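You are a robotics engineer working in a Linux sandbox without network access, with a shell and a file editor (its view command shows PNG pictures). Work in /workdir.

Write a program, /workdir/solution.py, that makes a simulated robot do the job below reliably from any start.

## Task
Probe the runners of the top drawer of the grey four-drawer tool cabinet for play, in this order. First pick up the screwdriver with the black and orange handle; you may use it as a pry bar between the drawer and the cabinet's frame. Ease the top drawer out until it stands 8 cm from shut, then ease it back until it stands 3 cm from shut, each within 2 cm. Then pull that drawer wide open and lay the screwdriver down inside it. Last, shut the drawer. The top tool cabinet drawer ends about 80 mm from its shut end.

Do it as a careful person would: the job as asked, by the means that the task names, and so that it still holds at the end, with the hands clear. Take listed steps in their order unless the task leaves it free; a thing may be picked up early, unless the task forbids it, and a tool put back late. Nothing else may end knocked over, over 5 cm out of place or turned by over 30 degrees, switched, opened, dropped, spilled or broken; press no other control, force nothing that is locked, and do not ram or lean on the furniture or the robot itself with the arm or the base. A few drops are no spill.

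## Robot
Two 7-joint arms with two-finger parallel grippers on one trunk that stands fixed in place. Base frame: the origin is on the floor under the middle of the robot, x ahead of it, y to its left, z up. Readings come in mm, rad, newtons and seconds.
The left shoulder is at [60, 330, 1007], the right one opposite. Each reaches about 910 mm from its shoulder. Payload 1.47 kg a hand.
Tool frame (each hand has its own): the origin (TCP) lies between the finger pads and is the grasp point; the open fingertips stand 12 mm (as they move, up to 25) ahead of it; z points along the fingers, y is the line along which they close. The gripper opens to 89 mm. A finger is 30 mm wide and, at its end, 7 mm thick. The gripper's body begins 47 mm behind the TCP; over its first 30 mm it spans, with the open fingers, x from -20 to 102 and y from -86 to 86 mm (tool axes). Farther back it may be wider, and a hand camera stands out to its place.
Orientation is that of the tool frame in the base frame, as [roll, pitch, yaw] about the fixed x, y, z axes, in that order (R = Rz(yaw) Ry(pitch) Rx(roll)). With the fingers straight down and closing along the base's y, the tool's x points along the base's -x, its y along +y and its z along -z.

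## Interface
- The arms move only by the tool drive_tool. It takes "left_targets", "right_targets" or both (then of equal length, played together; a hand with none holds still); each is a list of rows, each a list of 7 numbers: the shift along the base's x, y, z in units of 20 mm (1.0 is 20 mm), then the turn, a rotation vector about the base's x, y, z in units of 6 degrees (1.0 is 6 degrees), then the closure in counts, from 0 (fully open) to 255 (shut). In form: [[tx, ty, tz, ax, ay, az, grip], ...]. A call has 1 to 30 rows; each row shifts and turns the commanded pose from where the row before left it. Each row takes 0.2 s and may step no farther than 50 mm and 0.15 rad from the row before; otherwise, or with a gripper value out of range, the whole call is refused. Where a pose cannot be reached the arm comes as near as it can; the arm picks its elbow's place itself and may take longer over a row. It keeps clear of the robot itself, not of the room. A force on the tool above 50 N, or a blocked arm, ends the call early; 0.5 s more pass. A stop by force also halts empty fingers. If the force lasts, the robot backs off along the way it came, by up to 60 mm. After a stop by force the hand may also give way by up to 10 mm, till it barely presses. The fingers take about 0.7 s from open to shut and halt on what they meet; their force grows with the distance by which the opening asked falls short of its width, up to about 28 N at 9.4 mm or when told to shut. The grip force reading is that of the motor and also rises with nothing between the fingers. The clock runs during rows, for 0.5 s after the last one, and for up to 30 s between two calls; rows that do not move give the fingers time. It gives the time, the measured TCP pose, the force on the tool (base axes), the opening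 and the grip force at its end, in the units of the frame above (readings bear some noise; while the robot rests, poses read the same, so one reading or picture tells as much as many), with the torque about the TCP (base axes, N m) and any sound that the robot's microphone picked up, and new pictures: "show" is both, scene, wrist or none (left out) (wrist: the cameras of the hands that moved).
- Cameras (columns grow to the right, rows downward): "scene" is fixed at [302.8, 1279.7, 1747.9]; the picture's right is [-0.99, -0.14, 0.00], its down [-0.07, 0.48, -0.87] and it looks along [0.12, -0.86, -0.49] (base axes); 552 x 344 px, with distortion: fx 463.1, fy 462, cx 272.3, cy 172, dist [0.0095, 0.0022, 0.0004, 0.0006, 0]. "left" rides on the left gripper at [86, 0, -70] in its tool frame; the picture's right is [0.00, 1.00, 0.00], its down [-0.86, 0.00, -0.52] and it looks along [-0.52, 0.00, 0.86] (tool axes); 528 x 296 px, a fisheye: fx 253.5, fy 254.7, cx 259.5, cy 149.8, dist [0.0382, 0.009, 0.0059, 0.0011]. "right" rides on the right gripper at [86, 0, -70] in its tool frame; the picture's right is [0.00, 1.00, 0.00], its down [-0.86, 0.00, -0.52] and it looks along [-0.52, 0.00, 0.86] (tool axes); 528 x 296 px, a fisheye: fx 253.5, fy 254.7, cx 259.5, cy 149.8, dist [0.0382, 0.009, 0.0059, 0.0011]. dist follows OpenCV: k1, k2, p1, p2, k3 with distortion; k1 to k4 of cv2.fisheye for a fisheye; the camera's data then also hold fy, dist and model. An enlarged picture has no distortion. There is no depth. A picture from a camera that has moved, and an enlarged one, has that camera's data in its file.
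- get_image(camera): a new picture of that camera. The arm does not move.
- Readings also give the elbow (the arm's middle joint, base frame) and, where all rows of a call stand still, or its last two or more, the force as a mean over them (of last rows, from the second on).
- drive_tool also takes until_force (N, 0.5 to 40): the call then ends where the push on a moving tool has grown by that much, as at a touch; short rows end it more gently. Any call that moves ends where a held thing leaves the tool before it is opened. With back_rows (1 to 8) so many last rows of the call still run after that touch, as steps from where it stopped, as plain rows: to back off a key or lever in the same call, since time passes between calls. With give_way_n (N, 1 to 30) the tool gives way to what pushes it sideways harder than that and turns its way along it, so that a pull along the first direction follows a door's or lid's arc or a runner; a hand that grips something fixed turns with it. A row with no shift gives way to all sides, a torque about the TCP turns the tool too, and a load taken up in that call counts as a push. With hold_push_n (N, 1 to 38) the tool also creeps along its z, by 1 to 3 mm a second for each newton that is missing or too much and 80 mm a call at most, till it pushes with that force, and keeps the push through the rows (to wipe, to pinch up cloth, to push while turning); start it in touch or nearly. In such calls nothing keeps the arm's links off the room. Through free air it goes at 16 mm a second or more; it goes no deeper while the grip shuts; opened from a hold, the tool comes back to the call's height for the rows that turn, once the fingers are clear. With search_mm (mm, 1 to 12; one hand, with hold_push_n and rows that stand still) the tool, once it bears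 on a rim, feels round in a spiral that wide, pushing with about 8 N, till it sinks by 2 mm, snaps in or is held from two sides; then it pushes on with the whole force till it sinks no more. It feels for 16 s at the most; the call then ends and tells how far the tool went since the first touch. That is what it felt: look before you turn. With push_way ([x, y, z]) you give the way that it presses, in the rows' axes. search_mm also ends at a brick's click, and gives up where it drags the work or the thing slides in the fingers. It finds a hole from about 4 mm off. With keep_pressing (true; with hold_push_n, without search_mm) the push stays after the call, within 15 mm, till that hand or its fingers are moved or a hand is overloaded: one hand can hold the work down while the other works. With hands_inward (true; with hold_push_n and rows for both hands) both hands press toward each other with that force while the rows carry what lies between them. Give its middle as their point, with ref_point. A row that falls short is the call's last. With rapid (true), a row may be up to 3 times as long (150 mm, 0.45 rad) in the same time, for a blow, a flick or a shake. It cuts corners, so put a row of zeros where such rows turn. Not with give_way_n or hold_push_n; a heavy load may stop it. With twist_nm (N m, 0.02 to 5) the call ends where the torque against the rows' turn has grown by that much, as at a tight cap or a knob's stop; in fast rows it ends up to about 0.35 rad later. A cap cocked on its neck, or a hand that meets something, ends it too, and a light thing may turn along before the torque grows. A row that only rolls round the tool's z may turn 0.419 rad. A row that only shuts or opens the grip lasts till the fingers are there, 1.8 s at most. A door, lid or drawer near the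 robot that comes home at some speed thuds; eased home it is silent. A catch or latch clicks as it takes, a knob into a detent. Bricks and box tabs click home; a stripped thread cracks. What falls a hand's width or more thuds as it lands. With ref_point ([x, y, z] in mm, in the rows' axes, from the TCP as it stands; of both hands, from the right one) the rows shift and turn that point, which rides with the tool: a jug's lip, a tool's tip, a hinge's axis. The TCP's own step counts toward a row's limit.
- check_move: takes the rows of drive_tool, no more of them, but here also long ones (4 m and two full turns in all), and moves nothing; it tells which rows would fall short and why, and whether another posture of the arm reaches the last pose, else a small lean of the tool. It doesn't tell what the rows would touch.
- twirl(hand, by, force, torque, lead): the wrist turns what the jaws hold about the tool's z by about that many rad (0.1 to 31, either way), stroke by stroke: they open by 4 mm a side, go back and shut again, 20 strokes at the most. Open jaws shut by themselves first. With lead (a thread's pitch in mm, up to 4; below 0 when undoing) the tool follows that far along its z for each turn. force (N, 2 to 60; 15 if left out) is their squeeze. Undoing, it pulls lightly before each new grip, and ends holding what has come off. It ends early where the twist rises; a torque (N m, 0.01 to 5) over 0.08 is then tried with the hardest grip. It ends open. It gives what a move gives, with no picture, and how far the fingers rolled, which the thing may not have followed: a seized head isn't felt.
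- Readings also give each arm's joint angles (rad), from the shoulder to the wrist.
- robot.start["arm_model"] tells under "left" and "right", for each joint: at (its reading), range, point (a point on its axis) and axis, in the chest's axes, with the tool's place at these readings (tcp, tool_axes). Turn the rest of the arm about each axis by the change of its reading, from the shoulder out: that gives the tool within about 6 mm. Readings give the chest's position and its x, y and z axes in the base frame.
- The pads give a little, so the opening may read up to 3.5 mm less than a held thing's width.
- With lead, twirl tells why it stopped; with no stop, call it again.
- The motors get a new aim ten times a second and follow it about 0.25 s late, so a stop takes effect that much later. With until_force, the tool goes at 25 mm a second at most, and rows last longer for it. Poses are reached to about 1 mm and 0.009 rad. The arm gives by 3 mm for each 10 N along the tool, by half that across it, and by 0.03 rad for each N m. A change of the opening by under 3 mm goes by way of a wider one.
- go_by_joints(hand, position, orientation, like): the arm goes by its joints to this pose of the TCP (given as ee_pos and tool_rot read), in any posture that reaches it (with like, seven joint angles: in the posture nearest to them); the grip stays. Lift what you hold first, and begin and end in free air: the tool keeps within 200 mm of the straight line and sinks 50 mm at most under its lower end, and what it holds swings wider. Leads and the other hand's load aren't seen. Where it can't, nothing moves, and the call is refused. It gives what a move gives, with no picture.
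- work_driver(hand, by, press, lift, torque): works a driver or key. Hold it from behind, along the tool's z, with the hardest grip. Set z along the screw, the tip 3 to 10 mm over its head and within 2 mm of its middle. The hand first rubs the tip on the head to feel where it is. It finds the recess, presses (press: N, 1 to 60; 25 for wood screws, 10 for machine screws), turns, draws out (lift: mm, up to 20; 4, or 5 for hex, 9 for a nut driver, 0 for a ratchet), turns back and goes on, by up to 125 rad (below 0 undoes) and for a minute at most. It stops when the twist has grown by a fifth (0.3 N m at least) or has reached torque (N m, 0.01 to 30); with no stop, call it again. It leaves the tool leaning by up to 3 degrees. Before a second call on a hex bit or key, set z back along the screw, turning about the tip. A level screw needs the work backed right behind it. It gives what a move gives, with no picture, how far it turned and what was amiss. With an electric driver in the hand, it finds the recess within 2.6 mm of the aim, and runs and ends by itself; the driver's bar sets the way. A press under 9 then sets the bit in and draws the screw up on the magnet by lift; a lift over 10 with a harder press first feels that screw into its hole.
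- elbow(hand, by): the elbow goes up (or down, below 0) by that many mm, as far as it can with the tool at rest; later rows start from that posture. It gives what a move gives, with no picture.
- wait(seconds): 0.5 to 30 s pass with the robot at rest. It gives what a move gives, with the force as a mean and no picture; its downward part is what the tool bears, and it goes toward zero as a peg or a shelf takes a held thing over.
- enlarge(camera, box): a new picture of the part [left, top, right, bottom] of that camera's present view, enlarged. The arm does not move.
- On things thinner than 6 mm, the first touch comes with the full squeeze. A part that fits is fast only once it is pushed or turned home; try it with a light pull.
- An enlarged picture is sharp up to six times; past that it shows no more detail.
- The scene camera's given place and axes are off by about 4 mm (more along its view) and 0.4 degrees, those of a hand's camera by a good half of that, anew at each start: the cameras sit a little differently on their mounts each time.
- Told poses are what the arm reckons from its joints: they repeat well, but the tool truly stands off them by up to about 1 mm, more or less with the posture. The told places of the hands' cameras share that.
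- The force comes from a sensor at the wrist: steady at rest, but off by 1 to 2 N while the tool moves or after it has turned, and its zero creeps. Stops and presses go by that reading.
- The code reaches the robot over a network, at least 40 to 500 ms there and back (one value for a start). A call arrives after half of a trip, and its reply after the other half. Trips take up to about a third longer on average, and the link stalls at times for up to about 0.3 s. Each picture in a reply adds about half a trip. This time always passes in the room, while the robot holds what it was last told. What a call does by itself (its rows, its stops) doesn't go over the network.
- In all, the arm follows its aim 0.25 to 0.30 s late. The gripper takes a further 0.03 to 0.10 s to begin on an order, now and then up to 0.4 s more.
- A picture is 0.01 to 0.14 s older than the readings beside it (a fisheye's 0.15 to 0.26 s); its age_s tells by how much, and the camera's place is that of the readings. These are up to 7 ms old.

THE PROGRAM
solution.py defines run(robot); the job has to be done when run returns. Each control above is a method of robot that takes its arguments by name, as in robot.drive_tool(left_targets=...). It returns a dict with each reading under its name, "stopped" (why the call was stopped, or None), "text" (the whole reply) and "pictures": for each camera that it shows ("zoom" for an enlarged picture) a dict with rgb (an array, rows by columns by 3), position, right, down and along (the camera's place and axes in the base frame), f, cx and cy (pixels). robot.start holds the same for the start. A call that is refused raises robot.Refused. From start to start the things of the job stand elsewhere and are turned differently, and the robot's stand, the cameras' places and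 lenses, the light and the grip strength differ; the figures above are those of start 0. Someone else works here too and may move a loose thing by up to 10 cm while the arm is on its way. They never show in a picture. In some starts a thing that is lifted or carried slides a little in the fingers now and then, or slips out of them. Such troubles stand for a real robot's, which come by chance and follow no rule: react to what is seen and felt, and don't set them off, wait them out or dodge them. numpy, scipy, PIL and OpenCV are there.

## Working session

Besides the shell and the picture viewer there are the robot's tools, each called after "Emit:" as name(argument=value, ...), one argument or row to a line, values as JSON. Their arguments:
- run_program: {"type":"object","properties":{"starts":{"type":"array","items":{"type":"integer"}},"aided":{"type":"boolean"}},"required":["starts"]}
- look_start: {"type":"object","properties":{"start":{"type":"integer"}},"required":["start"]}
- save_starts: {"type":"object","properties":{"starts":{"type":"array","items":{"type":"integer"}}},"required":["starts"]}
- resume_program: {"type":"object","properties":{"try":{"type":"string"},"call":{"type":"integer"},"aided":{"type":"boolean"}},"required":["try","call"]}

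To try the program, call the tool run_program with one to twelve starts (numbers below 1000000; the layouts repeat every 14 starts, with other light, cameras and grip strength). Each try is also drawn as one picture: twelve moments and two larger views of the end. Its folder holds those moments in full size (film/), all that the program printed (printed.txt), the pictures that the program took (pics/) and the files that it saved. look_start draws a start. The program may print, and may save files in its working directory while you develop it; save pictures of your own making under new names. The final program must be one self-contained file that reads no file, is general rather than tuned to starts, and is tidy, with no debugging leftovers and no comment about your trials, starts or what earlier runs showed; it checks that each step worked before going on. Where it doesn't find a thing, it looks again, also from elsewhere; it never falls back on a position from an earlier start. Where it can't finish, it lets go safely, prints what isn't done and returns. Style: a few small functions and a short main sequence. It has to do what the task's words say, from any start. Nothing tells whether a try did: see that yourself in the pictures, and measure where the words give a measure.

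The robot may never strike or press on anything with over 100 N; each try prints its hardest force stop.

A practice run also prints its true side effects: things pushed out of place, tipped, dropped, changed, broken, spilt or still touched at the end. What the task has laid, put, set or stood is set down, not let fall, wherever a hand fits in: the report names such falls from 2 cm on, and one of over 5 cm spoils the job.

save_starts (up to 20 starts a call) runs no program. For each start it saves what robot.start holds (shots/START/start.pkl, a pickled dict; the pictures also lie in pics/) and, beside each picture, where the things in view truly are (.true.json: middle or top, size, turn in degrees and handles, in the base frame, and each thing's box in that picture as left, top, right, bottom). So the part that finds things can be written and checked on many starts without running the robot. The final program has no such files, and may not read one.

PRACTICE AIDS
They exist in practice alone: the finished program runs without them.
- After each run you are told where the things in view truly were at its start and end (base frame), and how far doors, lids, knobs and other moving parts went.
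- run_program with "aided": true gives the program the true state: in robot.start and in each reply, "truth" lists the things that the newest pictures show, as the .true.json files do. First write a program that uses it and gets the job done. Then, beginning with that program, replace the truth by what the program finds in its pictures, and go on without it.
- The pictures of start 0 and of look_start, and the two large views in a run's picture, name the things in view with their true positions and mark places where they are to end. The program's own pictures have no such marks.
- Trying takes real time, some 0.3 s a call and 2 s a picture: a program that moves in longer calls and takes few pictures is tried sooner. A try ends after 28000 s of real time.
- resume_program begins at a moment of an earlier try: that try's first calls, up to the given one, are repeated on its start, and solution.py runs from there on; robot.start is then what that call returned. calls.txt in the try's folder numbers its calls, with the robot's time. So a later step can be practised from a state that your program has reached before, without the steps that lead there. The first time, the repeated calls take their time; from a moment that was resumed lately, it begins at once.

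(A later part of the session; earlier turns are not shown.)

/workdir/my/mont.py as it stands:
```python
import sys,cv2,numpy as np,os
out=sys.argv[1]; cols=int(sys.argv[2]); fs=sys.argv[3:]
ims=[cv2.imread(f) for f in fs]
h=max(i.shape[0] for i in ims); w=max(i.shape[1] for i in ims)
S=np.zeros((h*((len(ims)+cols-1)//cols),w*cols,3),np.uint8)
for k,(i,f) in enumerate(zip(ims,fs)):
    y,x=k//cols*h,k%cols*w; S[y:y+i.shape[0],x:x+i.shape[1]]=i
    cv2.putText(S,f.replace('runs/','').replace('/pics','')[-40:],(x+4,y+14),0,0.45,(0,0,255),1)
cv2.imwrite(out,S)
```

View /workdir/runs/010_start0/film.png

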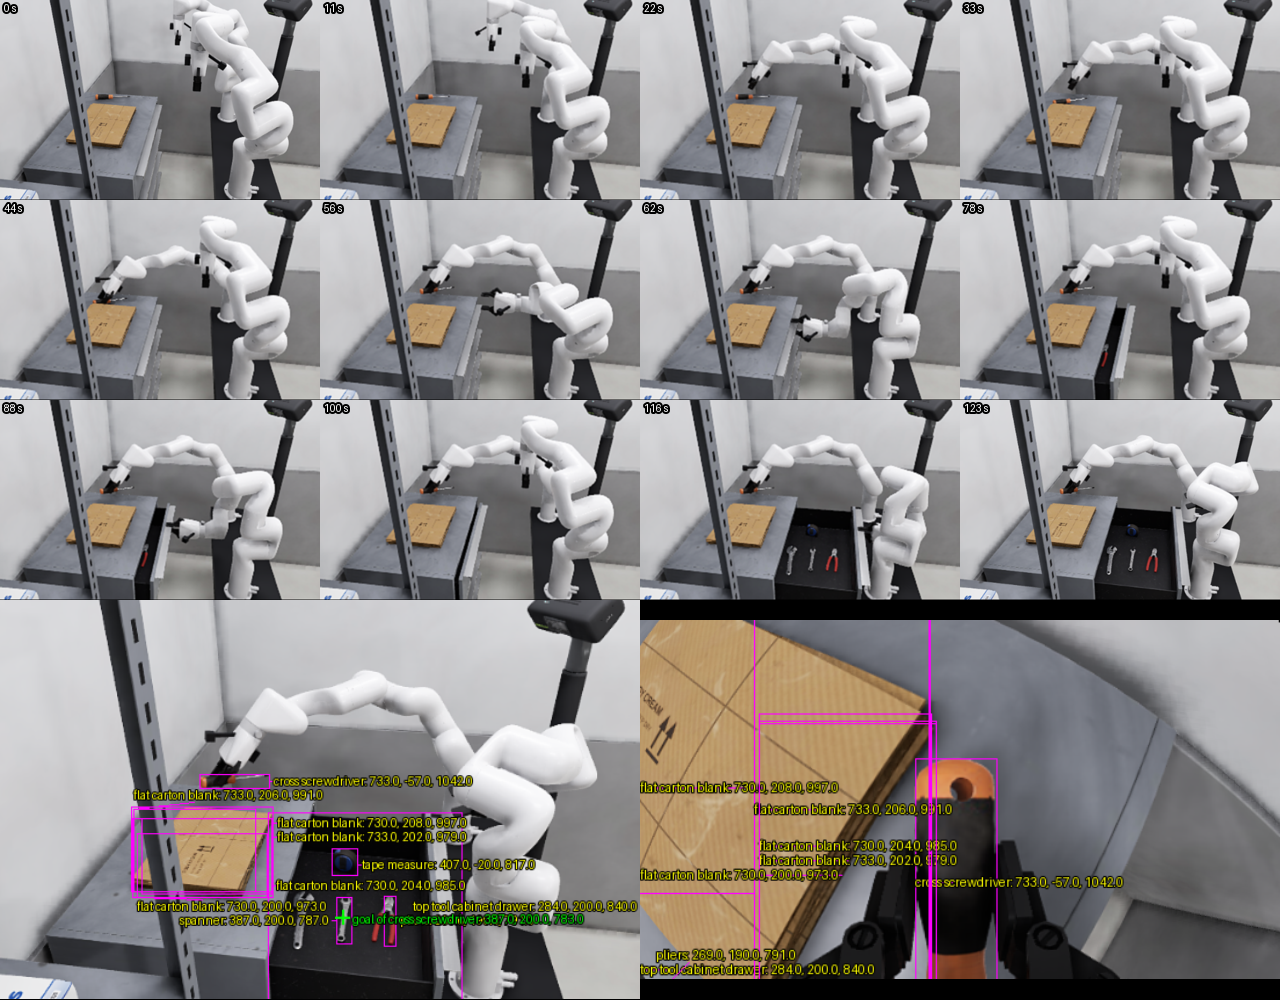

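```bash
cd /workdir && sed -n 12,28p runs/009_start0/log.txt | cut -c1-170; sed -n '10,27p;62,200p' runs/010_start11/log.txt | cut -c1-200; cd runs; python3 ../my/mont.py ../my/m.png 3 010_start0/pics/0[1-9]*right.png 010_start11/pics/0[1-9]*.png 010_start11/pics/00[4-9]*.png
```

```text
11 aim_at_screwdriver/find_screwdriver/look R [taken: ] TRUE tool [773.0, -82.0, 985.0] yaw -164.0 tilt 0 TRUE drawer 0.0
   = see_screwdriver Screwdriver(centre=array([820.7, -67.1, 984. ]), heading=-165.31984302339407)
   = plan_grasp (array([814. , -68.9, 993.8]), array([ 14.7,   0. , -35. ]))
12 pick_up/aim_at_screwdriver/move R t=19.3 p=[773.1, -80.9, 1070.6] F=[0.5, 1.3, -1.1] w=88.7/59.9 q=[0.2, 0.6, 0.3, 1.2, -0.3, 0.8, 0.2]
13 pick_up/aim_at_screwdriver/move R t=20.1 p=[771.7, -79.5, 1069.9] F=[0.6, 1.2, -0.9] w=88.7/59.9 q=[0.1, 0.6, 0.3, 1.2, -0.3, 0.8, 0.2]
14 pick_up/aim_at_screwdriver/look R [taken: ] TRUE tool [773.0, -82.0, 985.0] yaw -164.0 tilt 0 TRUE drawer 0.0
   = see_screwdriver Screwdriver(centre=array([821.2, -68. , 984. ]), heading=-164.42414955896905)
   = plan_grasp (array([814.6, -69.8, 993.8]), array([ 15.6,   0. , -35. ]))
15 pick_up/move R t=21.6 p=[773.2, -80.7, 1070.2] F=[-0.1, 1.5, -0.9] w=88.7/59.9 q=[0.1, 0.6, 0.3, 1.2, -0.3, 0.8, 0.2]
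16 pick_up R t=25.5 p=[815.0, -70.2, 1006.9] F=[0.1, -0.1, 0.5] w=88.7/59.9 q=[0.2, 0.8, 0.3, 1.0, -0.3, 0.7, 0.2]
17 pick_up R t=28.1 p=[814.8, -70.1, 995.4] F=[0.2, 0.3, 0.5] w=88.7/59.9 q=[0.2, 0.8, 0.3, 1.1, -0.3, 0.7, 0.2] STOP stopped in row 10 (right hand): the force on the too
18 pick_up R t=29.1 p=[814.9, -70.2, 999.8] F=[0.4, -0.1, 0.0] w=88.7/59.9 q=[0.2, 0.8, 0.3, 1.0, -0.3, 0.7, 0.2]
19 pick_up/grip R t=30.8 p=[814.9, -70.2, 1000.2] F=[0.3, -0.3, -0.2] w=88.7/33.7 q=[0.2, 0.8, 0.3, 1.0, -0.3, 0.7, 0.2]
20 pick_up/move R t=32.8 p=[773.5, -81.6, 1069.9] F=[0.0, 0.1, -1.0] w=88.7/33.7 q=[0.1, 0.6, 0.3, 1.2, -0.3, 0.8, 0.2]
21 slide_drawer/take_pull/grip L t=33.8 p=[249.9, 149.7, 1230.4] F=[0.0, -0.6, -0.1] w=68.0/33.7 q=[1.4, -0.6, -0.3, 1.7, -0.2, 2.0, -2.1]
22 slide_drawer/take_pull/move L t=38.0 p=[436.6, 115.9, 1088.7] F=[-0.2, -0.5, -0.1] w=68.0/33.1 q=[1.3, -0.6, -0.4, 2.8, -2.1, 1.3, -2.5]
23 slide_drawer/take_pull/move L t=40.0 p=[438.6, 114.9, 927.7] F=[-0.4, -0.5, -0.8] w=68.0/33.1 q=[1.4, -0.0, -0.5, 2.8, -2.1, 1.4, -1.8]
9 pick_up/grip R t=13.2 p=[450.0, -350.0, 1220.1] F=[-0.3, 0.5, 0.5] w=88.8/59.9 q=[-0.0, -0.2, -0.0, 1.5, -0.0, 1.8, -0.0]
10 aim_at_screwdriver/find_screwdriver/move R t=16.7 p=[717.9, -119.5, 1218.3] F=[-0.4, 0.5, 0.5] w=88.8/59.9 q=[0.2, 0.5, 0.1, 0.9, -0.1, 1.2, 0.1]
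11 aim_at_screwdriver/find_screwdriver/look R [taken: ] TRUE tool [654.0, -172.0, 985.0] yaw -15.0 tilt 0 TRUE drawer 0.0
   = see_screwdriver Screwdriver(centre=array([ 597.9, -156.3,  982. ]), heading=-14.231823712240244)
   = plan_grasp (array([ 597.9, -156.3,  994. ]), array([-14.2,   0. ,   0. ]))
12 pick_up/aim_at_screwdriver/move R t=20.2 p=[598.7, -156.0, 1083.3] F=[-0.4, 0.6, 0.3] w=88.8/59.9 q=[0.2, 0.3, 0.1, 1.3, -0.0, 1.5, 0.6]
13 pick_up/aim_at_screwdriver/move R t=20.9 p=[598.7, -156.1, 1083.5] F=[-0.5, 0.6, 0.5] w=88.8/59.9 q=[0.2, 0.3, 0.1, 1.3, -0.0, 1.5, 0.6]
14 pick_up/aim_at_screwdriver/look R [taken: ] TRUE tool [654.0, -172.0, 985.0] yaw -15.0 tilt 0 TRUE drawer 0.0
   = see_screwdriver Screwdriver(centre=array([ 596.8, -156.1,  982. ]), heading=-15.274533873636646)
   = plan_grasp (array([ 596.8, -156.1,  994. ]), array([-15.3,   0. ,   0. ]))
15 pick_up/move R t=22.3 p=[596.1, -156.0, 1084.2] F=[-0.4, 0.5, 0.2] w=88.8/59.9 q=[0.3, 0.3, 0.1, 1.3, -0.0, 1.5, 0.6]
16 pick_up R t=26.1 p=[596.7, -156.5, 1005.8] F=[0.0, 0.2, 0.2] w=88.8/59.9 q=[0.2, 0.3, 0.1, 1.6, -0.0, 1.3, 0.6]
17 pick_up R t=28.9 p=[596.3, -156.4, 991.0] F=[-0.1, 0.1, 0.9] w=88.8/59.9 q=[0.2, 0.3, 0.1, 1.6, -0.0, 1.2, 0.6] STOP stopped in row 11 (right hand): the force on the tool changed by as much as was 
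18 pick_up R t=29.6 p=[596.0, -156.5, 996.2] F=[0.3, -0.2, -0.4] w=88.8/59.9 q=[0.2, 0.3, 0.1, 1.6, -0.0, 1.3, 0.6]
19 pick_up/grip R t=31.3 p=[595.8, -156.4, 995.9] F=[0.0, 0.0, -0.2] w=88.8/33.3 q=[0.2, 0.3, 0.1, 1.6, -0.0, 1.3, 0.6]
20 pick_up/move R t=33.3 p=[596.9, -156.5, 1083.8] F=[0.1, -0.1, -1.4] w=88.8/33.3 q=[0.2, 0.3, 0.1, 1.3, -0.0, 1.5, 0.6]
21 slide_drawer/take_pull/grip L t=34.3 p=[250.2, 149.5, 1230.1] F=[0.0, 0.1, 0.0] w=68.1/33.3 q=[1.3, -0.6, -0.3, 1.8, -0.2, 1.9, -2.2]
22 slide_drawer/take_pull/move L t=38.5 p=[493.0, 115.6, 1085.8] F=[-2.8, 0.7, 4.4] w=68.1/33.3 q=[1.2, -0.5, -0.4, 2.7, -2.2, 1.1, -2.4]
55 slide_drawer/leave_pull/move L t=101.6 p=[128.7, 117.7, 1093.2] F=[0.2, 0.1, 0.2] w=68.1/33.3 q=[2.0, -0.5, 0.4, 2.7, -1.0, 2.0, -2.4]
56 slide_drawer/leave_pull/move L t=105.7 p=[249.2, 149.9, 1229.9] F=[3.4, -0.8, -4.7] w=68.1/33.3 q=[1.5, -0.6, -0.4, 1.7, -0.2, 2.0, -2.0]
57 slide_drawer/look L [taken: ] TRUE tool [655.0, -172.0, 1072.0] yaw -15.0 tilt 1 TRUE drawer 359.6
   = see_opening 361.0
58 lay_down/look L [taken: ] TRUE tool [655.0, -172.0, 1072.0] yaw -15.0 tilt 1 TRUE drawer 359.6
   = plan_laying (array([351. , -80.9, 806. ]), array([80.,  0.,  0.]))
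59 lay_down/move L t=108.1 p=[329.7, 329.5, 1229.6] F=[2.7, -1.2, -4.7] w=68.1/33.3 q=[1.5, -0.9, -0.6, 1.7, -0.5, 2.2, -2.4]
60 lay_down/move R t=111.6 p=[350.3, -81.3, 1068.6] F=[0.3, -0.1, -1.0] w=68.1/33.3 q=[0.4, -0.3, 0.2, 2.1, 0.1, 1.4, -0.8]
61 lay_down/move R t=114.8 p=[351.7, -81.1, 835.6] F=[0.4, -0.3, -1.0] w=68.1/33.3 q=[0.4, -0.1, 0.3, 2.5, 0.0, 0.7, -0.7]
62 lay_down R t=118.0 p=[352.1, -81.1, 810.0] F=[-0.3, -0.6, 1.1] w=68.1/33.3 q=[0.4, 0.0, 0.3, 2.6, 0.0, 0.6, -0.7] STOP stopped in row 13 (right hand): the force on the tool changed by as much as wa
63 lay_down/grip R t=119.0 p=[352.1, -81.1, 809.9] F=[0.0, -0.1, -0.1] w=68.1/50.3 q=[0.4, 0.0, 0.3, 2.6, 0.0, 0.6, -0.7]
64 lay_down/move R t=120.7 p=[350.4, -80.8, 905.8] F=[-0.3, 0.2, -0.1] w=68.1/50.3 q=[0.4, -0.2, 0.3, 2.5, 0.1, 0.9, -0.7]
65 lay_down/look R [taken: ] TRUE tool [362.0, -22.0, 799.0] yaw 80.0 tilt 0 TRUE drawer 359.6
   = see_screwdriver Screwdriver(centre=array([350.9, -79. , 794. ]), heading=79.8793417364198)
66 lay_down/move R t=123.1 p=[351.6, -81.1, 1105.7] F=[0.1, 0.1, 0.2] w=68.1/50.3 q=[0.4, -0.3, 0.2, 2.0, 0.1, 1.5, -0.8]
67 lay_down/look R [taken: ] TRUE tool [362.0, -22.0, 799.0] yaw 80.0 tilt 0 TRUE drawer 359.6
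   = see_screwdriver Screwdriver(centre=array([349.7, -74.6, 794. ]), heading=79.50919233933409)
68 lay_down/move R t=126.3 p=[449.0, -350.5, 1220.3] F=[-0.2, 0.4, 0.1] w=68.1/50.3 q=[0.1, -0.2, -0.1, 1.5, -0.0, 1.8, -0.4]
69 slide_drawer/take_pull/grip L t=127.1 p=[329.9, 329.9, 1229.4] F=[3.0, -0.8, -4.7] w=68.1/50.3 q=[1.5, -0.9, -0.6, 1.7, -0.5, 2.2, -2.4]
70 slide_drawer/take_pull/move L t=131.4 p=[127.9, 117.5, 1092.3] F=[0.2, -0.2, 0.2] w=68.1/50.3 q=[1.8, -0.5, 0.5, 2.7, -0.9, 2.0, -2.5]
71 slide_drawer/take_pull/move L t=133.4 p=[129.4, 118.5, 932.9] F=[0.0, -0.4, 0.0] w=68.1/50.3 q=[1.7, 0.1, 0.6, 2.7, -0.9, 1.8, -1.8]
72 slide_drawer/take_pull/move L t=134.9 p=[173.6, 117.9, 932.5] F=[0.1, -0.3, -0.1] w=68.1/50.3 q=[1.6, -0.0, 0.6, 2.8, -1.0, 1.7, -1.9]
73 slide_drawer/take_pull/grip L t=136.1 p=[173.3, 117.8, 932.2] F=[-0.9, -1.2, -0.2] w=23.3/50.3 q=[1.6, -0.0, 0.6, 2.8, -1.0, 1.8, -1.9]
74 slide_drawer/take_pull L t=136.9 p=[173.3, 117.8, 932.2] F=[-0.3, -0.8, 0.0] w=23.3/50.3 q=[1.6, -0.0, 0.6, 2.8, -1.0, 1.8, -1.9]
75 slide_drawer L t=142.2 p=[507.5, 117.1, 932.7] F=[-3.6, 4.8, 0.4] w=23.3/50.3 q=[0.9, 0.1, -0.1, 2.7, -2.4, 1.3, -1.8]
76 slide_drawer L t=145.4 p=[534.0, 117.0, 932.6] F=[-10.2, 4.7, 1.9] w=23.3/50.3 q=[0.9, 0.1, -0.2, 2.6, -2.4, 1.3, -1.8] [heard: click]
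77 slide_drawer/leave_pull/grip L t=147.4 p=[534.3, 116.8, 932.1] F=[0.1, -0.1, -0.1] w=68.5/50.3 q=[0.9, 0.2, -0.2, 2.6, -2.4, 1.3, -1.8]
78 slide_drawer/leave_pull/move L t=148.6 p=[492.2, 115.3, 932.2] F=[0.1, 0.1, -0.2] w=68.5/50.3 q=[1.0, 0.1, -0.1, 2.7, -2.3, 1.3, -1.8]
79 slide_drawer/leave_pull/move L t=150.2 p=[491.3, 115.1, 1092.7] F=[0.4, 0.3, 0.0] w=68.5/50.3 q=[0.9, -0.4, -0.2, 2.7, -2.2, 1.0, -2.3]
80 slide_drawer/leave_pull/move L t=154.4 p=[249.9, 149.3, 1229.7] F=[3.4, -0.6, -5.0] w=68.5/50.3 q=[1.0, -0.6, -0.1, 1.8, -0.1, 1.9, -2.3]
81 slide_drawer/look L [taken: ] TRUE tool [722.0, -22.0, 799.0] yaw 80.0 tilt 0 TRUE drawer -0.0
   = see_opening 169.0
82 slide_drawer/take_pull/grip L t=155.2 p=[250.4, 149.5, 1229.5] F=[3.4, -0.6, -4.6] w=68.5/50.3 q=[1.0, -0.6, -0.1, 1.8, -0.1, 1.9, -2.3]
83 slide_drawer/take_pull/move L t=159.4 p=[319.1, 116.6, 1092.0] F=[0.3, -0.2, -0.4] w=68.5/50.3 q=[1.2, -0.9, 0.2, 3.0, -1.5, 1.3, -2.6]
84 slide_drawer/take_pull/move L t=161.4 p=[320.3, 117.1, 932.6] F=[0.3, -0.1, -0.2] w=68.5/50.3 q=[1.1, -0.2, 0.4, 3.0, -1.6, 1.5, -1.9]
85 slide_drawer/take_pull/move L t=162.9 p=[364.4, 116.5, 933.0] F=[0.0, -0.2, -0.1] w=68.5/50.3 q=[1.0, -0.1, 0.3, 2.9, -1.8, 1.4, -1.9]
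86 slide_drawer/take_pull/grip L t=164.3 p=[364.7, 116.6, 933.0] F=[0.0, 0.1, -0.3] w=0.0/50.3 q=[1.0, -0.1, 0.3, 2.9, -1.8, 1.4, -1.9]
```

View /workdir/my/m.png

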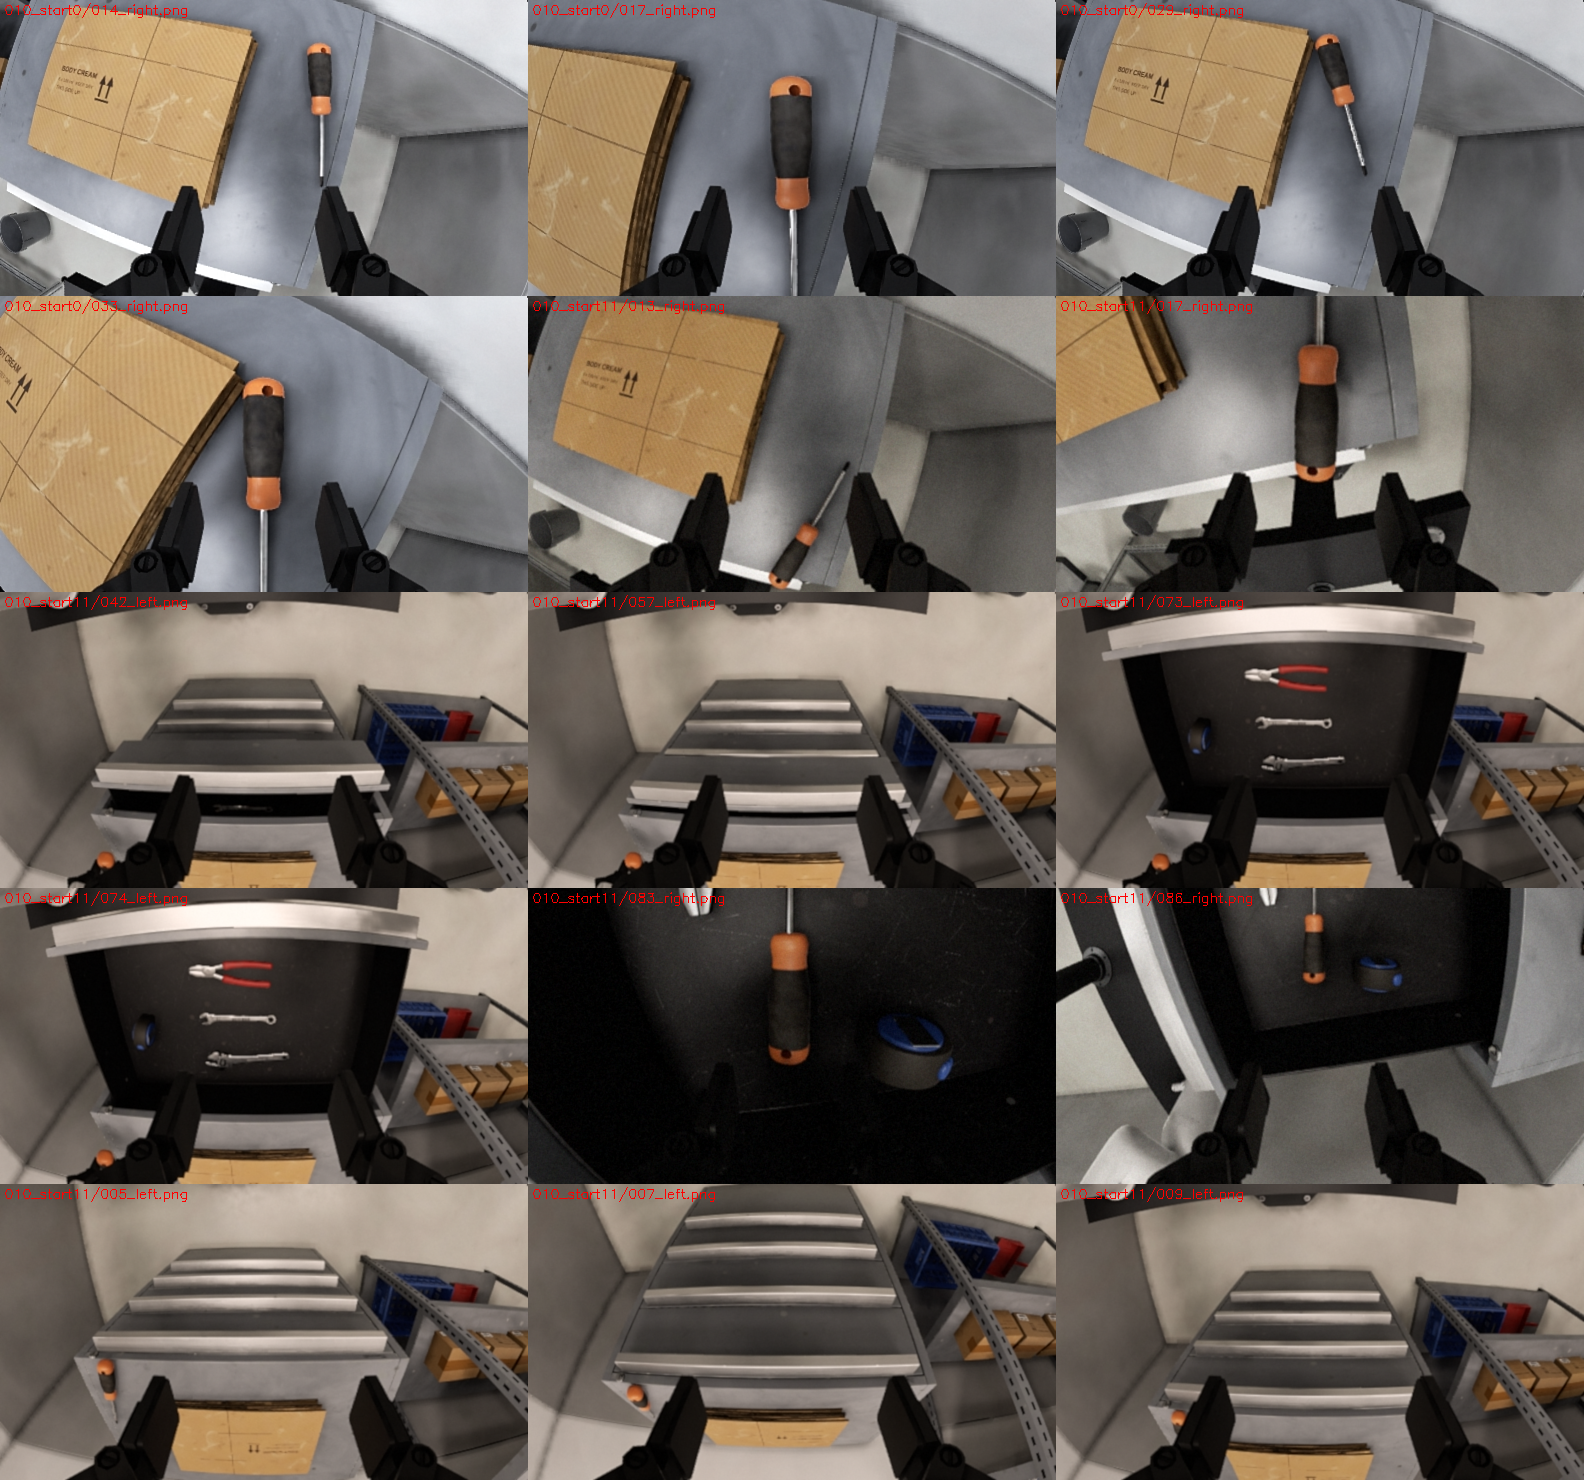

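```bash
cd /workdir && cat my/main.py && cat my/debug.py
```

```text
"""Probe the top drawer's runners, lay the screwdriver in the drawer and shut it.

The right hand carries the screwdriver while the left one works the drawer's pull.
Lengths are in mm, speeds in mm/s, forces in N and angles in degrees.
"""
from collections import namedtuple
from itertools import combinations, product

import cv2
import numpy as np
from numpy.linalg import norm
from scipy import ndimage
from scipy.spatial.transform import Rotation

# The cabinet's build, from the middle of the top pull's upper front edge: x inward, y left, z up.
PULL_DEPTH, PULL_HEIGHT, PULL_HALF_LENGTH, PULL_PITCH = 34, 23, 285, 179
TOP, FLOOR, INNER_FRONT, INNER_HALF_WIDTH, WIDE_OPEN = 28, -160, 50, 290, 360
# The screwdriver's build: the distance of its orange ends, and (place, radius) from between them.
END_SPACING, HANDLE_RADIUS = 84, 16
TOOL_OUTLINE = [(s, 17) for s in range(-36, 40, 12)] + [(s, 4) for s in range(54, 151, 12)]
# The robot's build, and poses that suit it.
HAND_OUTLINE = np.array([*product((-20, 20), (-86, 86), (-47, -90)), *product((112,), (-25, 25), (-55, -100)),
                         *product((-58, 50), (-50, 50), range(-70, -300, -25))])
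RIGHT_SHOULDER = np.array([60, -330, 1007])
COLUMN_CLEAR_X, PULL_LANE_Y = 130, 115
OVERVIEW, RIGHT_REST = np.array([250, 150, 1230]), np.array([450, -350, 1220])
UP = np.array([0.0, 0.0, 1.0])

Screwdriver = namedtuple("Screwdriver", "centre heading")


class Failed(Exception):
    """A step cannot be done."""


def turned(axis, angle):
    return Rotation.from_euler(axis, angle, degrees=True).as_matrix()


def fingers_down(heading, lean=0, roll=0):
    """Tool axes with the camera's side toward heading and the fingertips leaning that way."""
    return turned("z", heading) @ turned("x", roll) @ turned("y", -lean) @ np.diag([1.0, -1.0, -1.0])


class Hand:
    """One arm with its gripper and camera."""

    def __init__(self, robot, side):
        self.robot, self.side, self.reply, self.closure = robot, side, robot.start, 0

    @property
    def position(self):
        return np.array(self.reply[f"{self.side}_ee_pos"], float)

    @property
    def axes(self):
        return Rotation.from_euler("xyz", self.reply[f"{self.side}_tool_rot"]).as_matrix()

    @property
    def width(self):
        return self.reply[f"{self.side}_gripper_width"]

    def shift(self, by, speed=170, touch=None, spin=np.zeros(3)):
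        """Step the commanded pose, up to a touch of that force; tell whether it was stopped."""
        count = int(max(norm(by) / (0.2 * speed), norm(spin) / 0.12)) + 1
        row = [*(by / count / 20).tolist(), *(np.degrees(spin) / count / 6).tolist(), self.closure]
        guard = {"until_force": touch} if touch else {}
        for left in range(count, 0, -30):
            self.reply = self.robot.drive_tool(**{f"{self.side}_targets": [row] * min(left, 30)}, **guard)
            if self.reply["stopped"]:
                return True
        return False

    def move(self, position, axes=None, speed=170):
        """Go to a pose through free air."""
        axes = self.axes if axes is None else axes
        for _ in range(2):
            spin = Rotation.from_matrix(axes @ self.axes.T).as_rotvec()
            if not self.shift(position - self.position, speed, spin=spin) or "force" in self.reply["stopped"]:
                break
        if self.reply["stopped"] or norm(position - self.position) > 15:
            raise Failed(f"the {self.side} hand did not get to {np.round(position)}")

    def grip(self, width):
        self.closure = round(255 * (1 - width / 89))
        self.shift(np.zeros(3))

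    def look(self):
        return self.robot.get_image(camera=self.side)["pictures"][self.side]


class Cabinet:
    """Where the cabinet stands, how far its top drawer is out and where the shut pull is held."""

    def __init__(self, origin, yaw):
        self.origin, self.yaw, self.axes = origin, yaw, turned("z", yaw)
        self.inward, self.opening, self.shut_grip = self.axes[:, 0], 0.0, None

    def at(self, x, y, z):
        return self.origin + np.stack(np.broadcast_arrays(x, y, z), -1) @ self.axes.T

    def local(self, points):
        return (points - self.origin) @ self.axes


# ---------------------------------------------------------------- seeing

def camera_of(picture):
    matrix = np.array([[picture["f"], 0, picture["cx"]], [0, picture["fy"], picture["cy"]], [0, 0, 1.0]])
    return matrix, np.array(picture["dist"], float), np.array([picture[k] for k in ("right", "down", "along")])


def sample(picture, image, points):
    """The image's values where the hand's fisheye picture shows these points; 0 outside it."""
    matrix, dist, axes = camera_of(picture)
    seen = (points - picture["position"]) @ axes.T
    off_axis = norm(seen[..., :2], axis=-1, keepdims=True) + 1e-9
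    angle = np.arctan2(off_axis, seen[..., 2:])
    bent = angle * np.polyval([*dist[::-1], 1], angle ** 2)
    pixel = seen[..., :2] / off_axis * bent * np.diag(matrix)[:2] + matrix[:2, 2]
    return ndimage.map_coordinates(image, [pixel[..., 1], pixel[..., 0]], order=1)


def brightness(picture):
    return np.log(picture["rgb"].mean(2) + 15.0)


def cabinet_scores(pictures, poses, blur, span):
    """How well the four bright pulls show for each (x, y, z, yaw) of the cabinet."""
    lines = [(x, z - PULL_PITCH * k, sign * (1 - 0.2 * k)) for k in range(4)
             for x, z, sign in ((0, -PULL_HEIGHT, 1), (PULL_DEPTH, 0, -1))]
    model = np.array([(x, y, z, weight * np.sign(PULL_HALF_LENGTH - abs(y))) for x, z, weight in lines for y in span])
    points = model[:, :3] @ turned("z", poses[:, 3:]).transpose(0, 2, 1) + poses[:, None, :3]
    scores = []
    for picture in pictures:
        edges = np.tanh(8 * blur * ndimage.gaussian_filter(brightness(picture), blur, order=(1, 0)))
        scores.append(sample(picture, edges, points) @ model[:, 3] / np.abs(model[:, 3]).sum())
    return np.mean(scores, 0)


def see_cabinet(pictures):
    """Fit the pulls to upright pictures, coarse to fine; give the cabinet and the fit's score."""
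    middle, whole, beyond = np.linspace(-140, 140, 5), np.linspace(-260, 260, 21), np.arange(-330, 331, 10)
    pose = np.array([550, pictures[0]["position"][1], 920, 0.0])
    for reach, counts, blur, span in (((200, 0, 120, 16), (51, 1, 31, 9), 2.5, middle),
                                      ((16, 0, 16, 4), (17, 1, 17, 9), 1.5, middle),
                                      ((0, 250, 0, 2), (1, 126, 1, 5), 1.5, beyond),
                                      ((8, 0, 8, 1), (17, 1, 17, 11), 1.2, whole)):
        poses = pose + np.array(list(product(*(np.linspace(-r, r, n) for r, n in zip(reach, counts)))))
        scores = cabinet_scores(pictures, poses, blur, span)
        pose = poses[scores.argmax()]
    return Cabinet(pose[:3], pose[3]), scores.max()


def see_opening(picture, cabinet):
    """How far the drawer is out, from where its black inside ends; 0 if none of that shows."""
    x, y = np.arange(PULL_DEPTH + 14, -WIDE_OPEN, -1.0), np.linspace(-200, 200, 41)
    profile = np.percentile(sample(picture, brightness(picture), cabinet.at(x[:, None], y, 0)), 30, axis=1)
    rise = ndimage.gaussian_filter1d(profile, 2.0, order=1)
    first = np.argmax(rise > 0.45 * rise.max())
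    opening = INNER_FRONT - x[first + rise[first:first + 8].argmax()]
    return opening if opening > 20 else 0.0


def colours(picture, points):
    """Red, green and blue at these points, freed of the camera's colour cast."""
    rgb = cv2.GaussianBlur(picture["rgb"].astype(float) + 1, (0, 0), 0.7)
    grey = rgb[(np.ptp(rgb, axis=2) < 0.25 * rgb.max(2)) & (rgb.max(2) < 250)].mean(0)
    return [sample(picture, rgb[..., c] * grey.mean() / grey[c], points) for c in range(3)]


def see_screwdriver(picture, surface):
    """Find two orange ends with a black grip between them, lying about at that height."""
    camera, height = np.array(picture["position"]), surface + HANDLE_RADIUS
    steps = np.arange(-450.0, 450.0)
    plane = np.stack(np.broadcast_arrays(camera[0] + steps[:, None], camera[1] + steps, height), -1)
    red, green, blue = colours(picture, plane)
    orange = (red - 1.6 * green + 0.6 * blue) / (red + 40) * (green - blue > 0.15 * (red - blue))
    labels, count = ndimage.label(orange > max(0.04, 0.45 * ndimage.uniform_filter(orange, 9).max()))
    sizes = np.bincount(labels.ravel())
    blobs = [plane[labels == k] for k in range(1, count + 1) if 150 < sizes[k] < 2000]
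    found = []
    for a, b in combinations(blobs, 2):
        along = b.mean(0) - a.mean(0)
        length, centre = norm(along), (a.mean(0) + b.mean(0)) / 2
        shade = colours(picture, centre + np.outer([-0.5, 0.5, -0.2, 0, 0.2], along))[0]
        if not 0.8 < length / END_SPACING < 1.4 or shade[2:].max() > 0.65 * shade[:2].mean():
            continue
        across = np.cross(UP, along) / length
        if (a @ across).std() < (b @ across).std():  # the blade leaves the slimmer end
            along = -along
        by_size = camera + (centre - camera) * END_SPACING / length
        if by_size[2] - height > 18:  # it lies on top of something
            centre = by_size
        found.append((min(len(a), len(b)), Screwdriver(centre, np.degrees(np.arctan2(along[1], along[0])))))
    return max(found, key=lambda f: f[0])[1] if found else None


def see_free_floor(picture, cabinet):
    """Give a function that tells how far points are from the open drawer's walls and contents."""
    corner, cell = np.array([INNER_FRONT - cabinet.opening, -INNER_HALF_WIDTH]), 2.0
    x, y = np.arange(corner[0], PULL_DEPTH, cell), np.arange(corner[1], INNER_HALF_WIDTH, cell)
    rgb = np.array(colours(picture, cabinet.at(x[:, None], y, FLOOR)))
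    lining = np.percentile(rgb.max(0), 75)
    taken = (rgb.max(0) > 1.4 * lining + 15) | (np.ptp(rgb, axis=0) > 0.25 * lining + 8)
    taken = ndimage.binary_closing(ndimage.binary_opening(taken, np.ones((2, 1))), np.ones((21, 21))) | taken
    taken[[0, -1]] = taken[:, [0, -1]] = True
    room = ndimage.distance_transform_edt(~taken) * cell
    return lambda points: ndimage.map_coordinates(
        room, np.moveaxis((cabinet.local(points)[..., :2] - corner) / cell, -1, 0), order=1, cval=-1000)


# ---------------------------------------------------------------- planning for the right hand

def stretch(position, axes):
    """The share of its full length that the right arm needs for this pose."""
    wrist = position - 247 * axes[:, 2] - RIGHT_SHOULDER
    return np.hypot(norm(wrist @ axes[:, :2], axis=-1) - 76, wrist @ axes[:, 2]) / 649


def wall_room(position, axes, cabinet):
    """How far the hand's body stays from the rim of the open drawer."""
    x, y, z = np.moveaxis(cabinet.local(position[..., None, :] + HAND_OUTLINE @ axes.T), -1, 0)
    inside = np.minimum(x - INNER_FRONT + cabinet.opening, INNER_HALF_WIDTH - np.abs(y))
    return np.minimum(np.maximum(inside, z), np.maximum(PULL_DEPTH - x, z - TOP)).min(-1)


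def above(position, axes):
    """Where the hand takes its last look before a grasp."""
    return position + 15 * UP - 75 * axes[:, 2]


def plan_grasp(tool, cabinet):
    """The most upright grasp across the handle that is in easy reach and clear of the drawer."""
    x, y, _ = tool.centre - RIGHT_SHOULDER
    outward = np.degrees(np.arctan2(y, x))
    heading = outward + (tool.heading - outward + 90) % 180 - 90
    options = []
    for lean, roll in product(range(-15, 51, 5), range(-20, 21, 5)):
        axes = fingers_down(heading, lean, roll)
        position = tool.centre - 12 * axes[:, 2]
        need = max(stretch(position, axes), stretch(above(position, axes), axes))
        if need < 0.995 and wall_room(position, axes, cabinet) > 8:
            options.append((abs(lean) + 3 * abs(roll) + 1500 * max(0, need - 0.96), position, axes))
    if not options:
        raise Failed("the screwdriver lies where the hand cannot take it")
    return min(options, key=lambda option: option[0])[1:]


def plan_laying(grasp_axes, tip_way, free_floor, cabinet):
    """The pose that lays the screwdriver level with most room for it, the fingers and the hand."""
    x, y = np.arange(INNER_FRONT - cabinet.opening, 0, 6.0), np.arange(-INNER_HALF_WIDTH, INNER_HALF_WIDTH, 6.0)
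    spots = cabinet.at(x[:, None], y, FLOOR + HANDLE_RADIUS).reshape(-1, 3)
    grasp_heading = np.degrees(np.arctan2(grasp_axes[1, 0], grasp_axes[0, 0]))
    options = []
    for heading in range(-10, 131, 10):
        turn = turned("z", heading - grasp_heading)
        axes, along = turn @ grasp_axes, turn @ tip_way
        discs = [(s * along, radius) for s, radius in TOOL_OUTLINE] + [(s * axes[:, 1], 20) for s in (-26, 26)]
        positions = spots - 12 * axes[:, 2]
        room = np.min([free_floor(spots + offset) - radius for offset, radius in discs], 0)
        walls = wall_room(positions, axes, cabinet)
        score = np.minimum(np.minimum(room, walls), 30) - 0.02 * norm(positions - RIGHT_SHOULDER, axis=1)
        score[(walls < 12) | (room < 0) | (stretch(positions + 260 * UP, axes) > 0.97)] = -np.inf
        options.append((score.max(), positions[score.argmax()], axes))
    score, position, axes = max(options, key=lambda option: option[0])
    if np.isinf(score):
        raise Failed("no free place shows in the drawer")
    return position, axes


# ---------------------------------------------------------------- the cabinet and its drawer

def get_ready(right):
    """Bring the right arm to rest with its wrist in the middle of its range."""
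    right.move(RIGHT_REST)
    orientation = Rotation.from_matrix(fingers_down(0)).as_euler("xyz")
    right.reply = right.robot.go_by_joints(hand="right", position=RIGHT_REST.tolist(),
                                           orientation=orientation.tolist(), like=[0, -0.2, 0, 1.5, 0, 1.7, 0])


def find_cabinet(left):
    for aside in (0, -130, 130):
        pictures = []
        for offset, lean in (((130, aside, 20), 0), ((10, aside, -110), -22), ((0, aside, 0), 0)):
            left.move(OVERVIEW + offset, fingers_down(180, lean))
            pictures.append(left.look())
        cabinet, score = see_cabinet(pictures)
        if score > 0.45:
            return cabinet
    raise Failed("the cabinet was not found")


def take_pull(left, cabinet):
    """Grip the pull from the front, with one finger over it and one under its lip."""
    axes = cabinet.axes @ np.array([[0, 0, 1], [1, 0, 0], [0, 1, 0]])
    lane = np.clip(PULL_LANE_Y - cabinet.origin[1], 60 - PULL_HALF_LENGTH, PULL_HALF_LENGTH - 60)
    shut_grip = cabinet.at(8, lane, -PULL_HEIGHT / 2) if cabinet.shut_grip is None else cabinet.shut_grip
    grip = shut_grip - cabinet.opening * cabinet.inward
    left.grip(68)
    left.move(grip - 45 * cabinet.inward + 160 * UP, axes)
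    left.move(grip - 45 * cabinet.inward, axes, speed=120)
    if cabinet.shut_grip is None:
        if not left.shift(65 * cabinet.inward, speed=15, touch=6):
            raise Failed("the drawer's front is not where it was seen")
        grip = left.position - 8 * cabinet.inward
    left.move(grip, axes, speed=50)
    left.grip(0)
    if abs(left.width - PULL_HEIGHT) > 6:
        raise Failed("the fingers did not close on the pull")
    left.shift((left.position - grip) * UP)
    if cabinet.shut_grip is None:
        cabinet.shut_grip = left.position


def leave_pull(left, cabinet):
    left.grip(68)
    left.move(left.position - 45 * cabinet.inward, speed=80)
    left.move(left.position + 160 * UP)
    left.move(OVERVIEW, fingers_down(180))


def slide_drawer(left, cabinet, goal):
    """Ease the drawer to stand that far from shut, let go and check it from above."""
    for _ in range(3):
        take_pull(left, cabinet)
        way = cabinet.opening - max(goal, 25)
        left.shift(way * cabinet.inward, speed=30 if abs(way) < 100 else 70)
        if goal == 0:
            left.shift(30 * cabinet.inward, speed=12, touch=15)
        cabinet.opening = (cabinet.shut_grip - left.position) @ cabinet.inward
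        leave_pull(left, cabinet)
        seen = see_opening(left.look(), cabinet)
        print(f"Drawer to {goal:.0f} mm: felt {cabinet.opening:.0f} mm, seen {seen:.0f} mm.")
        if abs(seen - cabinet.opening) > 12:
            cabinet.opening = seen
        if abs(cabinet.opening - goal) < (8 if goal else 3):
            return
    raise Failed(f"the drawer stands at {cabinet.opening:.0f} mm")


# ---------------------------------------------------------------- the screwdriver

def holds_screwdriver(right):
    return right.closure == 255 and 18 < right.width < 40


def find_screwdriver(right, cabinet):
    """Look over the cabinet's top and into the open drawer; give it and the height it lies on."""
    lookouts = [(190, -230, TOP), (120, -130, TOP), (270, -280, TOP), (80, -330, TOP)]
    if cabinet.opening > 150:
        lookouts[1:1] = [(-cabinet.opening / 2, y, FLOOR) for y in (-130, 0)]
    for x, y, level in lookouts:
        axes = fingers_down(15, 31)
        position = cabinet.at(x, y, 280)
        while stretch(position, axes) > 0.97:
            position[:2] += 0.02 * (RIGHT_SHOULDER - position)[:2]
        right.move(position, axes)
        surface = cabinet.origin[2] + level
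        tool = see_screwdriver(right.look(), surface)
        if tool:
            return tool, surface
    raise Failed("the screwdriver was not found")


def aim_at_screwdriver(right, cabinet):
    """Hover over the screwdriver till a close look shows it where the hand is aimed."""
    tool = None
    for _ in range(6):
        if tool is None:
            tool, surface = find_screwdriver(right, cabinet)
        position, axes = plan_grasp(tool, cabinet)
        hover = above(position, axes)
        right.move(np.array([*hover[:2], max(hover[2], cabinet.origin[2] + 110)]), axes)
        right.move(hover, axes)
        aimed, tool = tool, see_screwdriver(right.look(), surface)
        if tool and norm(tool.centre - aimed.centre) < 12 and abs((tool.heading - aimed.heading + 180) % 360 - 180) < 10:
            return tool
    raise Failed("the screwdriver did not show clearly from close by")


def pick_up(right, cabinet):
    """Take the screwdriver by its handle; give the tool's axes and the blade's way as it lay."""
    for _ in range(4):
        right.grip(60)
        tool = aim_at_screwdriver(right, cabinet)
        position, axes = plan_grasp(tool, cabinet)
        right.move(above(position, axes), axes)
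        if not right.shift(position + 12 * UP - right.position, speed=25, touch=6):
            right.shift(-28 * UP, speed=10, touch=4)
        if right.position[2] < position[2] + 10:
            right.shift(5 * UP)
            right.grip(0)
        right.move(above(position, axes), axes, speed=70)
        if holds_screwdriver(right):
            return axes, turned("z", tool.heading)[:, 0]
    raise Failed("the screwdriver did not stay in the fingers")


def lay_down(right, left, cabinet, grasp):
    position, axes = plan_laying(*grasp, see_free_floor(left.look(), cabinet), cabinet)
    left.move(np.array([330, 330, 1230]))
    right.move(np.array([*position[:2], cabinet.origin[2] + 130]), axes, speed=120)
    right.move(position + 30 * UP, axes, speed=90)
    right.shift(-50 * UP, speed=12, touch=5)
    right.grip(50)
    right.move(position + 100 * UP, axes, speed=90)
    print(see_screwdriver(right.look(), cabinet.origin[2] + FLOOR))
    right.move(position + 300 * UP, axes)
    print(see_screwdriver(right.look(), cabinet.origin[2] + FLOOR))
    right.move(RIGHT_REST, fingers_down(20))


def run(robot):
    left, right = Hand(robot, "left"), Hand(robot, "right")
    try:
        get_ready(right)
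        cabinet = find_cabinet(left)
        grasp = pick_up(right, cabinet)
        for goal in (80, 30, min(WIDE_OPEN, cabinet.origin[0] - COLUMN_CLEAR_X)):
            slide_drawer(left, cabinet, goal)
        lay_down(right, left, cabinet, grasp)
        slide_drawer(left, cabinet, 0)
    except (Failed, robot.Refused) as reason:
        print("Not done:", reason)


_run = run
class _Spy:
    def __init__(s, robot): s._r = robot; s.start = robot.start; s.Refused = robot.Refused; s.n = 0; s.f = open('log.txt', 'w')
    def __getattr__(s, name):
        fn = getattr(s._r, name)
        def call(**kw):
            import inspect
            r = fn(**kw); s.n += 1
            who = '/'.join([f.function for f in inspect.stack(0)[1:6] if f.function not in ('run', '<module>', 'shift')][:3][::-1])
            side = 'left' if 'left_targets' in kw or kw.get('camera') == 'left' else 'right'
            t = f"{s.n} {who} {side[0].upper()}"
            if side + '_ee_pos' in r:
                t += f" t={r['clock']} p={r[side+'_ee_pos']} F={r[side+'_wrist_force']} w={r['left_gripper_width']}/{r['right_gripper_width']} q={[round(v,1) for v in r[side+'_joint angles']]}"
            known = ('left_', 'right_', 'left joints', 'right joints', 'chest', 'clock', 'text', 'pictures', 'truth', 'stopped', 'stops so')
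            t += ''.join(f' [{k}: {v}]' for k, v in r.items() if not k.startswith(known))
            if r.get('stopped'): t += ' STOP ' + r['stopped'][:110]
            if name == 'get_image':
                for th in r.get('truth', []):
                    if 'screwdriver' in th['name']: t += f" TRUE tool {th['centre']} yaw {th['yaw']} tilt {th['tilt']}"
                    if th['name'] == 'top tool cabinet drawer': t += f" TRUE drawer {th['now']}"
            s.f.write(t + '\n'); s.f.flush()
            return r
        return call
def _logged(spy, name):
    fn = globals()[name]
    def call(*a, **k):
        r = fn(*a, **k); t = r
        if name == 'see_cabinet': t = (r[0].origin, r[0].yaw, r[1])
        if name.startswith('plan_'): t = (r[0], Rotation.from_matrix(r[1] @ np.diag([1, -1, -1])).as_euler('ZXY', degrees=True))
        spy.f.write(f'   = {name} {t}\n'); return r
    globals()[name] = call
def run(robot):
    np.set_printoptions(precision=1, suppress=True, legacy='1.25')
    spy = _Spy(robot)
    for n in ('see_cabinet', 'see_screwdriver', 'see_opening', 'plan_grasp', 'plan_laying'): _logged(spy, n)
    _run(spy)
```

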